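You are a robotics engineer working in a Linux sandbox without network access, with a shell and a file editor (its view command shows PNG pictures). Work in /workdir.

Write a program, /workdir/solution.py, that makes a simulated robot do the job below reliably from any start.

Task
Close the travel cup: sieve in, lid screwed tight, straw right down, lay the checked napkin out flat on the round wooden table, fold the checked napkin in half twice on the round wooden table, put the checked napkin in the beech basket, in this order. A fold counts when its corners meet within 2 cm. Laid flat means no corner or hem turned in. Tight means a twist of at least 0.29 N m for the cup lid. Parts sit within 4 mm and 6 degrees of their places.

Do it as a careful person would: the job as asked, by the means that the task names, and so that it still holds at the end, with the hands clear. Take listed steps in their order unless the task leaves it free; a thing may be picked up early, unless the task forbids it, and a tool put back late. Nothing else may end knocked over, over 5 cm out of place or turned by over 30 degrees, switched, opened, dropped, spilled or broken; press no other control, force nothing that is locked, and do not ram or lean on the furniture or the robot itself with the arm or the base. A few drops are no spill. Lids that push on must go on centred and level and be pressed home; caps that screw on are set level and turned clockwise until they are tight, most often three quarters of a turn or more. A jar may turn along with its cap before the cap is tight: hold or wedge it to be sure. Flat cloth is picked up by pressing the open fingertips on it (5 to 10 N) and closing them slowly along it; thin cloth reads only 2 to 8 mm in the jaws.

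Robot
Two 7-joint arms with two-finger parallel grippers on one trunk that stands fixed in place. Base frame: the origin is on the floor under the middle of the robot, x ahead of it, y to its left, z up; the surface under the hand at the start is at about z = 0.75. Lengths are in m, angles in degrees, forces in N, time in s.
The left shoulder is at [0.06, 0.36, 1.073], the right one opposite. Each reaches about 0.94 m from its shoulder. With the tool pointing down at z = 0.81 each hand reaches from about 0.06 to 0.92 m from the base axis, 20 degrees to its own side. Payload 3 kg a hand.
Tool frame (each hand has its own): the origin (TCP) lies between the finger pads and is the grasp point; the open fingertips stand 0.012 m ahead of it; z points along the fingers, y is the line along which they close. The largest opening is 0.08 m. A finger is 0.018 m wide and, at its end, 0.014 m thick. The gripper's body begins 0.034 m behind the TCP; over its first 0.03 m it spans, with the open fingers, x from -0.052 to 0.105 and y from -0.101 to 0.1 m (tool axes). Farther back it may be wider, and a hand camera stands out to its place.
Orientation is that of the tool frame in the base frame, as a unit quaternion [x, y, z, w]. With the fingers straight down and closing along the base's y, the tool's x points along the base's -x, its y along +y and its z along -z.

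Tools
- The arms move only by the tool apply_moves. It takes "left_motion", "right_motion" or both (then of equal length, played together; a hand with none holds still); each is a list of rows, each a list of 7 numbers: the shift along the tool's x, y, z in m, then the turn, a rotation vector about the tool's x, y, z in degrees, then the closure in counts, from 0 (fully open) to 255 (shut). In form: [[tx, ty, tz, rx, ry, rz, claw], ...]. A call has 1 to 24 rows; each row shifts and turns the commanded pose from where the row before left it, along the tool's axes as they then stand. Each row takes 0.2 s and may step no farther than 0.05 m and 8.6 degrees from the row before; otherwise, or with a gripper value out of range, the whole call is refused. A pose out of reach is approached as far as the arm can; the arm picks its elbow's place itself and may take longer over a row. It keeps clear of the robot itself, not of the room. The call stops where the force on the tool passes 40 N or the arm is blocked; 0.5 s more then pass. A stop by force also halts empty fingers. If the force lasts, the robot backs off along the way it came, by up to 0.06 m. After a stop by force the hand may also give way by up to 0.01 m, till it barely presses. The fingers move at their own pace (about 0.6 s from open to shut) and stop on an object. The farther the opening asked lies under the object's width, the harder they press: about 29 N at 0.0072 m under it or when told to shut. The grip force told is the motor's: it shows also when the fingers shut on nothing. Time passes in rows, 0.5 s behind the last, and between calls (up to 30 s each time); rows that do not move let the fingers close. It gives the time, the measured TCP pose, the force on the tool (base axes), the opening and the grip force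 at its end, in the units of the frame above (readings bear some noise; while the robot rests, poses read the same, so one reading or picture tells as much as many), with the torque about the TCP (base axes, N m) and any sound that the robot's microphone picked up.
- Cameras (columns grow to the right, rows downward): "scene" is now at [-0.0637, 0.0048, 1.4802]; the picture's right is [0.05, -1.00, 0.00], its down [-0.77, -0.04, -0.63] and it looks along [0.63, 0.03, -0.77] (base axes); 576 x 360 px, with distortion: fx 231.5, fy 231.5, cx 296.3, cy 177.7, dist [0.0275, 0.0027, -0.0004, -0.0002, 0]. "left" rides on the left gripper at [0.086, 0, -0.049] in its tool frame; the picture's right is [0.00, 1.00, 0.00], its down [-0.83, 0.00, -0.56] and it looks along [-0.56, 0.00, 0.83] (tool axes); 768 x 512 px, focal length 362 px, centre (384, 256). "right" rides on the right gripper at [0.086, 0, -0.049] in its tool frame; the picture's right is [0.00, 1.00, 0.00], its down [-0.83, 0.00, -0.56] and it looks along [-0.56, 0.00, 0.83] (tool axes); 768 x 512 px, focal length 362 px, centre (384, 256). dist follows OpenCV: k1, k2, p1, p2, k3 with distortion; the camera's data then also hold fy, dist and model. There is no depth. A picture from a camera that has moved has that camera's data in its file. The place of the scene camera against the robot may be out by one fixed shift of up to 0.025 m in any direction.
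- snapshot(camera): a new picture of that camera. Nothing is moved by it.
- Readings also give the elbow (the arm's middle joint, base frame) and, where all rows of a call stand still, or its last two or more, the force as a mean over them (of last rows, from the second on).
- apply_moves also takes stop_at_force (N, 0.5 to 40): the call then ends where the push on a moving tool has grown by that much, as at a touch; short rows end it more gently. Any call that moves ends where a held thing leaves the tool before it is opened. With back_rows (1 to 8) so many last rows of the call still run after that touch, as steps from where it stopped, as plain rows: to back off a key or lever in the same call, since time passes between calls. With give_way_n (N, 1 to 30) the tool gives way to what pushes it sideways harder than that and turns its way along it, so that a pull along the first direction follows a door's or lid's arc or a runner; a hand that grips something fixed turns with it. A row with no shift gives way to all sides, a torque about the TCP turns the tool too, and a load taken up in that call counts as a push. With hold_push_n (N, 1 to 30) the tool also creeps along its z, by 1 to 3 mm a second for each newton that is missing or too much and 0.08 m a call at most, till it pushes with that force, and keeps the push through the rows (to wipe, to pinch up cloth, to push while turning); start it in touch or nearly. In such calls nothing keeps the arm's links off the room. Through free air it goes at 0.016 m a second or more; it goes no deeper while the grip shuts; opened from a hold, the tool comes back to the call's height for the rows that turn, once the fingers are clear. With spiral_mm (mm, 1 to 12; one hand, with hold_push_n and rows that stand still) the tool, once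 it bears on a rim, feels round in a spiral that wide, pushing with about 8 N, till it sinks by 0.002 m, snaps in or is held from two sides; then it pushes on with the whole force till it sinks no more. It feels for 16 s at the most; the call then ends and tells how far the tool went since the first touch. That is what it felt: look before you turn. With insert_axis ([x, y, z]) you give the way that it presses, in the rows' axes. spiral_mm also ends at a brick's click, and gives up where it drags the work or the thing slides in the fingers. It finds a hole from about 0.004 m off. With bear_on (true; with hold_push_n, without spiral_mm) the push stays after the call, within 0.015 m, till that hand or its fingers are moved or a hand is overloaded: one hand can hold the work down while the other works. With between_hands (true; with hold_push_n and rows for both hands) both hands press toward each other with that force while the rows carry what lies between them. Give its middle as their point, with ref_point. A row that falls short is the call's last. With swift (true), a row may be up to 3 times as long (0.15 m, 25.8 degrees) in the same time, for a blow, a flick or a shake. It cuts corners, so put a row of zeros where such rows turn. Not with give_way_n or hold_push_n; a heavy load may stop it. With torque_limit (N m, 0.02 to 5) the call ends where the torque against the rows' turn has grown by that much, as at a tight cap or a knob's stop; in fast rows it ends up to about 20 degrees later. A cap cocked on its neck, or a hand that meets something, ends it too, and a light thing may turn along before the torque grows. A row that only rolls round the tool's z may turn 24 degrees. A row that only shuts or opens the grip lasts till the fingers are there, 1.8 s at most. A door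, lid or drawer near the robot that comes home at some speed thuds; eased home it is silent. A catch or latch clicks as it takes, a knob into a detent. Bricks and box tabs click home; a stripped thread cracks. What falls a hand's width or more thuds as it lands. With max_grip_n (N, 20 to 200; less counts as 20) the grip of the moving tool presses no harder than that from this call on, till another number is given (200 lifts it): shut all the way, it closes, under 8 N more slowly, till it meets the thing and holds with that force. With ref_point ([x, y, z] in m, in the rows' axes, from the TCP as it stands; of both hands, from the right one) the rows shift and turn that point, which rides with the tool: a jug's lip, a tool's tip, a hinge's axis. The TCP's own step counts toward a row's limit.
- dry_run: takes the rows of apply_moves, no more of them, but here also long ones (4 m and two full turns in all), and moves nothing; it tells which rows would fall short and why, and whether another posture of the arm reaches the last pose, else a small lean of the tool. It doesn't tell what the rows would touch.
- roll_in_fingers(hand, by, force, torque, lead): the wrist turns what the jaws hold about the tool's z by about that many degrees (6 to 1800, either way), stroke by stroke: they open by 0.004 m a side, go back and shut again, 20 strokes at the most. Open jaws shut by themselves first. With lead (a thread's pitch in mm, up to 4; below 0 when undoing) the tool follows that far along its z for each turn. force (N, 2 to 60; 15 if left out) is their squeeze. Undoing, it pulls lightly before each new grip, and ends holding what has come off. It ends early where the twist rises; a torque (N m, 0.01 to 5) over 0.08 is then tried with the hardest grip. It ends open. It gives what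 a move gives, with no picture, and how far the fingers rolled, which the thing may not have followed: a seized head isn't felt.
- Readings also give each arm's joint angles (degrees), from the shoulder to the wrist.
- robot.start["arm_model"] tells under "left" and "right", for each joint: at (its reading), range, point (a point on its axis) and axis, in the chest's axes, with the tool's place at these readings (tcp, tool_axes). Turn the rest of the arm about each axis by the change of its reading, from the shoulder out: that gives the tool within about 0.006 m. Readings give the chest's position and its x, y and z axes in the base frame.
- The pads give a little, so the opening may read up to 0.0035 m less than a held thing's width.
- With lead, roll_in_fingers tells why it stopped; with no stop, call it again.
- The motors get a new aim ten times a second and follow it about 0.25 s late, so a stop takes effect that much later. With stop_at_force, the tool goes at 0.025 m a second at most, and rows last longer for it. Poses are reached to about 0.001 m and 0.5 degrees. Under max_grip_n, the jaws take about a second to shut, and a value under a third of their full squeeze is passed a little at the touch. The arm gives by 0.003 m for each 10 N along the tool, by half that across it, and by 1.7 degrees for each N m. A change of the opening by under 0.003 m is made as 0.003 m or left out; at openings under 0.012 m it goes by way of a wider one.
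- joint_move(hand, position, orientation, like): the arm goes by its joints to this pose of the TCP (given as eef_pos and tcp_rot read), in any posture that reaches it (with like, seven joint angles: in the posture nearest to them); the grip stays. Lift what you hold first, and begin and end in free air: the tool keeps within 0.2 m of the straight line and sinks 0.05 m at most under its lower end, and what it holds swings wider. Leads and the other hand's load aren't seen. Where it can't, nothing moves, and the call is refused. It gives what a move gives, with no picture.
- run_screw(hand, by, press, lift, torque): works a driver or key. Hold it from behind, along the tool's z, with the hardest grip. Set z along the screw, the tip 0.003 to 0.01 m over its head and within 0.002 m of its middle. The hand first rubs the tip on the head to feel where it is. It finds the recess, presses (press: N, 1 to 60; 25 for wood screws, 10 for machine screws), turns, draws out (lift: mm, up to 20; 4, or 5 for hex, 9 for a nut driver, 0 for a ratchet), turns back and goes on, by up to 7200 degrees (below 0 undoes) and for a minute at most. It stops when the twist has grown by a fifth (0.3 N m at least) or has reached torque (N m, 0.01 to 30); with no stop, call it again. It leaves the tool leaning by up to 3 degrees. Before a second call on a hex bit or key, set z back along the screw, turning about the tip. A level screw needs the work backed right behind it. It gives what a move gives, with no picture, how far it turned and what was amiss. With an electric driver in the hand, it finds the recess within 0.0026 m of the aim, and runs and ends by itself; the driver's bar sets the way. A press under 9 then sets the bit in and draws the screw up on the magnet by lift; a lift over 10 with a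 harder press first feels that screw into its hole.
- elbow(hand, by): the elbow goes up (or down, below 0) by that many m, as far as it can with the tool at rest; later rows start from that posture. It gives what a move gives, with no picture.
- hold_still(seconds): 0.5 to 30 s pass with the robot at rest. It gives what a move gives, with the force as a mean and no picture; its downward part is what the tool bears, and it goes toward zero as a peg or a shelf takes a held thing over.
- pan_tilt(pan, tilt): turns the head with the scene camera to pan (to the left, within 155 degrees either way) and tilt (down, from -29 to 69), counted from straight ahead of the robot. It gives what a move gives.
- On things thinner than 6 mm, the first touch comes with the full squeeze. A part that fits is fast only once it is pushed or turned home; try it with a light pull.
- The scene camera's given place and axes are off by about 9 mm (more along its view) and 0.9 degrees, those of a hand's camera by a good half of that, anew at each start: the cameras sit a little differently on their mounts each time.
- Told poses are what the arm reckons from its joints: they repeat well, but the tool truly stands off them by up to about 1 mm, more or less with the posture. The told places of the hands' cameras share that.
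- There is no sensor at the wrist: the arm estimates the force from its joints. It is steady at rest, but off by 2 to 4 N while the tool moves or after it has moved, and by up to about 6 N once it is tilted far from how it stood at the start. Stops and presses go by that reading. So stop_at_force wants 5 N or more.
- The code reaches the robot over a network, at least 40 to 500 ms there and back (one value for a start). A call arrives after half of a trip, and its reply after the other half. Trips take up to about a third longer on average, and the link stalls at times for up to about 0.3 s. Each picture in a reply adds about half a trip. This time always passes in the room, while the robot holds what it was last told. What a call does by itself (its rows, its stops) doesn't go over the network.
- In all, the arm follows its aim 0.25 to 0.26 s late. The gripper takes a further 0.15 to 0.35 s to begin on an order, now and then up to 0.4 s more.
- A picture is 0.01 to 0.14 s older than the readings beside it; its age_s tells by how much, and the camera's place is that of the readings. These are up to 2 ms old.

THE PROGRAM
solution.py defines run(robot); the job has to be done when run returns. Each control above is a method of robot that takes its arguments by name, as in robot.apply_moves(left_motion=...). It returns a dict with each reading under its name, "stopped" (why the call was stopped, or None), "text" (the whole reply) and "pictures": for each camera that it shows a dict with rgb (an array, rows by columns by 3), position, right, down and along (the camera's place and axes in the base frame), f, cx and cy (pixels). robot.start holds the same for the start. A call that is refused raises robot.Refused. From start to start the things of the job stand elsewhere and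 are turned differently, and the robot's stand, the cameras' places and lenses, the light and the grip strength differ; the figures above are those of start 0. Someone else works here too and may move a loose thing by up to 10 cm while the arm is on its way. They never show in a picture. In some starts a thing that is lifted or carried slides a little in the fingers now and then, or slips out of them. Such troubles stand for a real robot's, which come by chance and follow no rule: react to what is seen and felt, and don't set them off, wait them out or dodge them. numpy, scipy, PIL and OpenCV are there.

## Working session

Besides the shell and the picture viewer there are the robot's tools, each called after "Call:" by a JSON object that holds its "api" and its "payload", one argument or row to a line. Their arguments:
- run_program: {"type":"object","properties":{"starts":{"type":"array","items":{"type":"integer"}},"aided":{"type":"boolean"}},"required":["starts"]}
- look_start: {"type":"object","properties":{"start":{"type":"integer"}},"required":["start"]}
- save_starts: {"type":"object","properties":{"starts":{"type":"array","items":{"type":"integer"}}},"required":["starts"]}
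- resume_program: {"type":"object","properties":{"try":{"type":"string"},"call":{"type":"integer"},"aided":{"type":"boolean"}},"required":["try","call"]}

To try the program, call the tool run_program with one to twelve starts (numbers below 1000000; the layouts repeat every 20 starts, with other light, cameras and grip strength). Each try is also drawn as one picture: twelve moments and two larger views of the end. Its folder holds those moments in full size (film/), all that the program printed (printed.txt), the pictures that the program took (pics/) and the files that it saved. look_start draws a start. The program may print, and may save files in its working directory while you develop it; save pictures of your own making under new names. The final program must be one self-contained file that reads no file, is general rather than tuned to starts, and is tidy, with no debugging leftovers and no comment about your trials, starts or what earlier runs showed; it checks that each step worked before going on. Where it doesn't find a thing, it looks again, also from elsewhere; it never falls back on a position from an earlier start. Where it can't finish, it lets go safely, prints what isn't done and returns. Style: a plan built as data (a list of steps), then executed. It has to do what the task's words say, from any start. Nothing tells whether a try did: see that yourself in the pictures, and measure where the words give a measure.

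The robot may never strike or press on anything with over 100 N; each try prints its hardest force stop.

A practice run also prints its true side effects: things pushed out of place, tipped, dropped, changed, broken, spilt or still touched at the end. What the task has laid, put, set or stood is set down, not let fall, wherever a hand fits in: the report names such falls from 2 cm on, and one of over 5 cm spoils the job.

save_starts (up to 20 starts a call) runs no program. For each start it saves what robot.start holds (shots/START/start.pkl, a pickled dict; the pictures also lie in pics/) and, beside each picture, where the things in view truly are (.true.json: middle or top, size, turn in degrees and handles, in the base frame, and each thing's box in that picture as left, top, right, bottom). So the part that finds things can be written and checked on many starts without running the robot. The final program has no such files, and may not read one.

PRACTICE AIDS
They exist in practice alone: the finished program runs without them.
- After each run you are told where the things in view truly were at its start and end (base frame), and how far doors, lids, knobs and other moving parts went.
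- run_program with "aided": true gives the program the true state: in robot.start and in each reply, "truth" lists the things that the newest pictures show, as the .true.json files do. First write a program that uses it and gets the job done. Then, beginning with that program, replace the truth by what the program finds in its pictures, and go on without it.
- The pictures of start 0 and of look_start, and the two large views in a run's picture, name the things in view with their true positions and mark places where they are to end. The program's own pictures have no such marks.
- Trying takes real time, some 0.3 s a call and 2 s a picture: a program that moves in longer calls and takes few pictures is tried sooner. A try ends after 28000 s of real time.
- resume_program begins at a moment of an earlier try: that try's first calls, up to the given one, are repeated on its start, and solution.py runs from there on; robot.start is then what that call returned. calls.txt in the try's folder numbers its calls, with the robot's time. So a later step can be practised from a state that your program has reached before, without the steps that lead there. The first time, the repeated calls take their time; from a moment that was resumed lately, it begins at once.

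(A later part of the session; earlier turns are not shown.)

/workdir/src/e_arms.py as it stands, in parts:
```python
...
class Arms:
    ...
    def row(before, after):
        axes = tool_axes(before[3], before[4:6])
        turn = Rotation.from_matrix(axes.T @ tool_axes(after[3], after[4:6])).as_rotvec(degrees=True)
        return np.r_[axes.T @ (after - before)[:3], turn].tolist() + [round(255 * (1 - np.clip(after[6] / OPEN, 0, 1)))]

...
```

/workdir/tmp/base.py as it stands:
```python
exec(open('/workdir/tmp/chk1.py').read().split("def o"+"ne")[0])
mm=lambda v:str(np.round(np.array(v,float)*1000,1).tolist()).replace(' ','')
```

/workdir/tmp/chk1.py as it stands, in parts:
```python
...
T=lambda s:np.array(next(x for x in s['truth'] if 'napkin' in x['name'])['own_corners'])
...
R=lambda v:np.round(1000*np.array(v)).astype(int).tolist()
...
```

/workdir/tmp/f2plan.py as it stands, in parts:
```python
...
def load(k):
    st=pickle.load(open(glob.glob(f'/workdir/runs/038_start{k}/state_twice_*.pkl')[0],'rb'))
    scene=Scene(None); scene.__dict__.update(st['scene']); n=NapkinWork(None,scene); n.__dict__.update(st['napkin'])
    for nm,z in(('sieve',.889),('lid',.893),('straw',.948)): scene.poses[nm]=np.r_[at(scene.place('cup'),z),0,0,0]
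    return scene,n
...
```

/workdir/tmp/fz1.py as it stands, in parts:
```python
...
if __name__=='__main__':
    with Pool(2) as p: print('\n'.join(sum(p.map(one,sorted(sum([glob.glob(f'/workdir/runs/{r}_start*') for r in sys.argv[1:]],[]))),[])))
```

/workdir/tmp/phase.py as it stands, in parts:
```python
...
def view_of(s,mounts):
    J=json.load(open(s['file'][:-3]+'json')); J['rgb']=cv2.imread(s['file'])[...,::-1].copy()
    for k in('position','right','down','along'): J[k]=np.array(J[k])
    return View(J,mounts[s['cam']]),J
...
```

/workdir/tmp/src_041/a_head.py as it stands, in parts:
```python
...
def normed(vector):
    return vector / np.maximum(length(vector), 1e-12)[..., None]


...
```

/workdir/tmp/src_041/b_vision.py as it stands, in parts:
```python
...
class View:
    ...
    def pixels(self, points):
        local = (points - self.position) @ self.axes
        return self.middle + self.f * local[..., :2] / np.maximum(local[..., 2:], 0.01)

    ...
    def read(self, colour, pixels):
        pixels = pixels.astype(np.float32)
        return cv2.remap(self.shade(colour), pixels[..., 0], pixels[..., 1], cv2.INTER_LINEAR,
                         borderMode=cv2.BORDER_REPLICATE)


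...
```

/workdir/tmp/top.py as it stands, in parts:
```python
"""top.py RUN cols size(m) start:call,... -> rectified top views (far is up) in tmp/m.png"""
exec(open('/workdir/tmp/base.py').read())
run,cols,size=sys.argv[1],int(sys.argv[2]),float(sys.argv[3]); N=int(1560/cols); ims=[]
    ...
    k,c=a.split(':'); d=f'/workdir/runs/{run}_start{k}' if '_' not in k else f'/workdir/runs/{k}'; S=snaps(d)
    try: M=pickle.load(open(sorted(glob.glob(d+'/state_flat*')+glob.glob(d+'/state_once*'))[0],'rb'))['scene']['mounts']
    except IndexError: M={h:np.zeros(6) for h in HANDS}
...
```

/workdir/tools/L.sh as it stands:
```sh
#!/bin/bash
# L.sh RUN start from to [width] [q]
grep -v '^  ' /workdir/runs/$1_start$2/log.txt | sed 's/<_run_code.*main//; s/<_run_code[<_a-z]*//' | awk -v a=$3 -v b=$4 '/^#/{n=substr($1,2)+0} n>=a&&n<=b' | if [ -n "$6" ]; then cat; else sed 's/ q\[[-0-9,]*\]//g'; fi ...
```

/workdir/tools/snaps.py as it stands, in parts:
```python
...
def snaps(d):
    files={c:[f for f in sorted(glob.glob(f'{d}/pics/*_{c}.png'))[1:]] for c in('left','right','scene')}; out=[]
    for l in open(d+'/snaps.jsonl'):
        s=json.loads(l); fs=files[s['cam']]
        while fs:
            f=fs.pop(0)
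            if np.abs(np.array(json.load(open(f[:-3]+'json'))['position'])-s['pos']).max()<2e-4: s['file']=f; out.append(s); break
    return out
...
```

View /workdir/tmp/m.png

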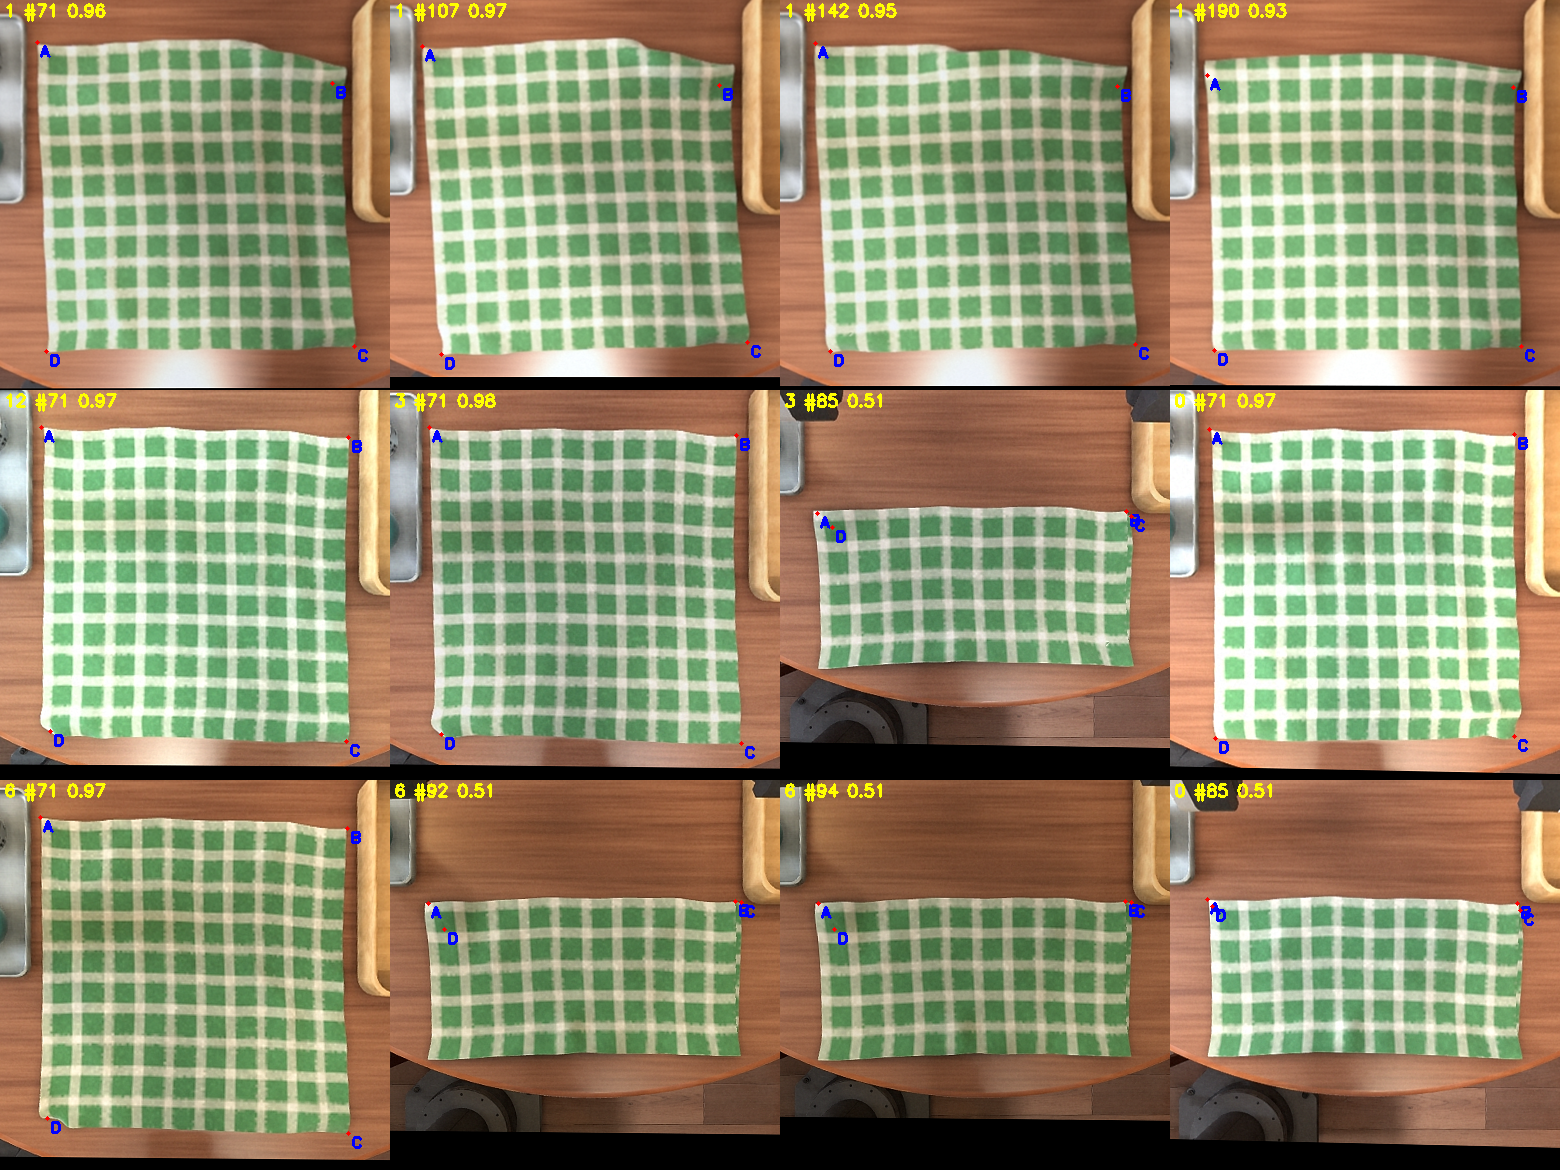

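```bash
cd /workdir; cat > tmp/dg1.py <<'E'
exec(open('/workdir/tmp/base.py').read())
ims=[]
for d in sorted(sum([glob.glob(f'/workdir/runs/{r}_start*') for r in sys.argv[1:]],[])):
    S=[s for s in snaps(d) if 'is_flat' in s['tag']]
    if not S: continue
    s=S[0]; M=pickle.load(open(sorted(glob.glob(d+'/state_flat*'))[0],'rb'))['scene']['mounts']; v,J=view_of(s,M); t=T(s); row=[]
    for i in (3,2):
        N=128; size=.07; c0=t[i]+.015*normed(t.mean(0)-t[i]); g=np.linspace(size/2,-size/2,N); P=np.stack([*np.meshgrid(c0[0]+g,c0[1]+g,indexing='ij'),np.full((N,N),.752)],-1)
        px=v.pixels(P).astype(np.float32); im=cv2.remap(cv2.imread(s['file']),px[...,0],px[...,1],cv2.INTER_CUBIC)
        cv2.circle(im,(int((c0[1]+size/2-t[i][1])/size*N),int((c0[0]+size/2-t[i][0])/size*N)),1,(0,0,255),-1)
        cv2.putText(im,(d.split('/')[-1].replace('start','')[1:]+' ' if i==3 else '')+f"z{R(t[i][2]-.75)}",(2,122),0,.42,(0,255,255),1); row.append(im)
    ims.append(np.hstack(row))
while len(ims)%6: ims.append(ims[0]*0)
cv2.imwrite('/workdir/tmp/m.png',np.vstack([np.hstack(ims[i:i+6]) for i in range(0,len(ims),6)]))
E
python3 tmp/dg1.py 039 040 041 042; tools/L.sh 042 1 44 105 190 | grep -v "PIC\|travel" | sed 's/ T[-0-9.]* w/ w/g'
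```

```text
#44 t94 take_up<scoop<take_corner l[454,-262,765] F[-3,2,12] w0.0018 g18 
#45 t95 take_up<scoop<take_corner l[453,-261,775] F[0,0,1] w0.0018 g29 
#49 t103 land<take_up<scoop r[488,-508,767] F[2,0,3] w0.04 g0 
#50 t104 land<take_up<scoop r[488,-508,763] F[1,1,6] w0.04 g0 
#51 t107 take_up<scoop<take_corner r[500,-495,763] F[0,-1,13] w0.0022 g18 
#52 t109 take_up<scoop<take_corner r[499,-495,777] F[3,1,2] w0.0022 g30 
#53 t113 drape<flatten l[488,-225,1121] F[1,0,-2] w0.0018 g31 r[488,-506,1120] F[2,2,0] w0.0022 g30 
#54 t114 drape<flatten l[488,-211,1120] F[-1,0,0] w0.0018 g30 r[488,-519,1120] F[1,1,0] w0.0022 g30 
#55 t117 drape<flatten l[718,-212,1085] F[-2,0,-2] w0.0018 g30 r[719,-518,1084] F[1,1,0] w0.0022 g30 
#56 t118 drape<flatten l[718,-212,1085] F[-2,0,-2] w0.0018 g30 r[718,-518,1084] F[1,0,1] w0.0022 g30 
#57 t122 drape<flatten l[406,-213,785] F[1,2,1] w0.0018 g29 r[405,-518,784] F[1,1,1] w0.0022 g30 
#58 t125 drape<flatten l[380,-213,810] F[1,0,-1] w0.0601 g0 r[381,-518,809] F[0,-1,1] w0.0605 g0 
#59 t127 lift_off<drape<flatten l[352,-184,949] F[-1,1,0] w0.0601 g0 r[353,-546,949] F[0,2,0] w0.0605 g0 
#66 t142 land<slide<flatten r[679,-372,766] F[0,1,1] w0.0799 g0 
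#67 t143 land<slide<flatten r[679,-372,763] F[-1,0,8] w0.0799 g0 
#68 t144 slide<flatten r[700,-365,763] F[-2,-1,9] w0.0799 g0 
#69 t145 slide<flatten r[699,-366,818] F[2,1,0] w0.0799 g0 
SAY FLAT 0.96 [552,-370]
SAY Could not lay the napkin out flat: it does not look right
#72 t150 let_go l[398,45,1000] F[-1,0,-1] w0.0497 g0 r[605,-365,1091] F[3,0,2] w0.05 g0 
STEP lay the napkin out flat 72
#77 t160 land<take_up<scoop l[410,-223,766] F[-1,0,0] w0.0396 g0 
#78 t162 land<take_up<scoop l[410,-223,764] F[-3,2,7] w0.04 g0 
#79 t165 take_up<scoop<take_corner l[427,-226,765] F[-4,2,12] w0.0018 g18 
#80 t166 take_up<scoop<take_corner l[427,-223,775] F[0,1,-2] w0.0014 g30 
#84 t173 land<take_up<scoop r[416,-531,765] F[1,1,2] w0.04 g0 
#85 t174 land<take_up<scoop r[416,-531,763] F[0,1,7] w0.04 g0 
#86 t176 take_up<scoop<take_corner r[423,-530,763] F[0,2,3] w0.0191 g0 stopped in row 5 (right hand): the force on the tool passed its limit at 40 N (the readings are from after the st
#87 t178 take_up<scoop<take_corner r[432,-531,763] F[-3,3,19] w0.0022 g18 
#88 t180 take_up<scoop<take_corner r[430,-530,778] F[1,1,0] w0.0022 g30 
#89 t183 drape<flatten l[487,-225,1120] F[-1,1,-1] w0.0014 g30 r[488,-505,1120] F[-2,2,0] w0.0022 g30 
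#90 t184 drape<flatten l[489,-212,1119] F[-1,1,0] w0.0014 g30 r[487,-520,1120] F[-1,2,0] w0.0022 g30 
#91 t186 drape<flatten l[719,-215,1085] F[-2,0,0] w0.0014 g30 r[719,-518,1085] F[1,2,-1] w0.0022 g30 
#92 t188 drape<flatten l[719,-215,1086] F[-1,1,0] w0.0014 g30 r[719,-518,1085] F[1,2,-1] w0.0022 g30 
#93 t192 drape<flatten l[407,-214,784] F[0,1,1] w0.0014 g30 r[406,-518,784] F[1,0,1] w0.0022 g30 
#94 t195 drape<flatten l[382,-214,809] F[0,1,-2] w0.0598 g0 r[381,-518,809] F[1,0,-1] w0.0598 g0 
#95 t196 lift_off<drape<flatten l[354,-186,948] F[-2,-1,-1] w0.0598 g0 r[354,-546,949] F[1,1,1] w0.0598 g0 
#102 t210 land<slide<flatten r[668,-356,765] F[1,1,2] w0.0788 g0 
#103 t211 land<slide<flatten r[669,-356,763] F[0,1,8] w0.0788 g0 
#104 t212 slide<flatten r[689,-365,762] F[0,2,7] w0.0788 g0 
#105 t213 slide<flatten r[688,-366,819] F[2,1,0] w0.0788 g0 
```

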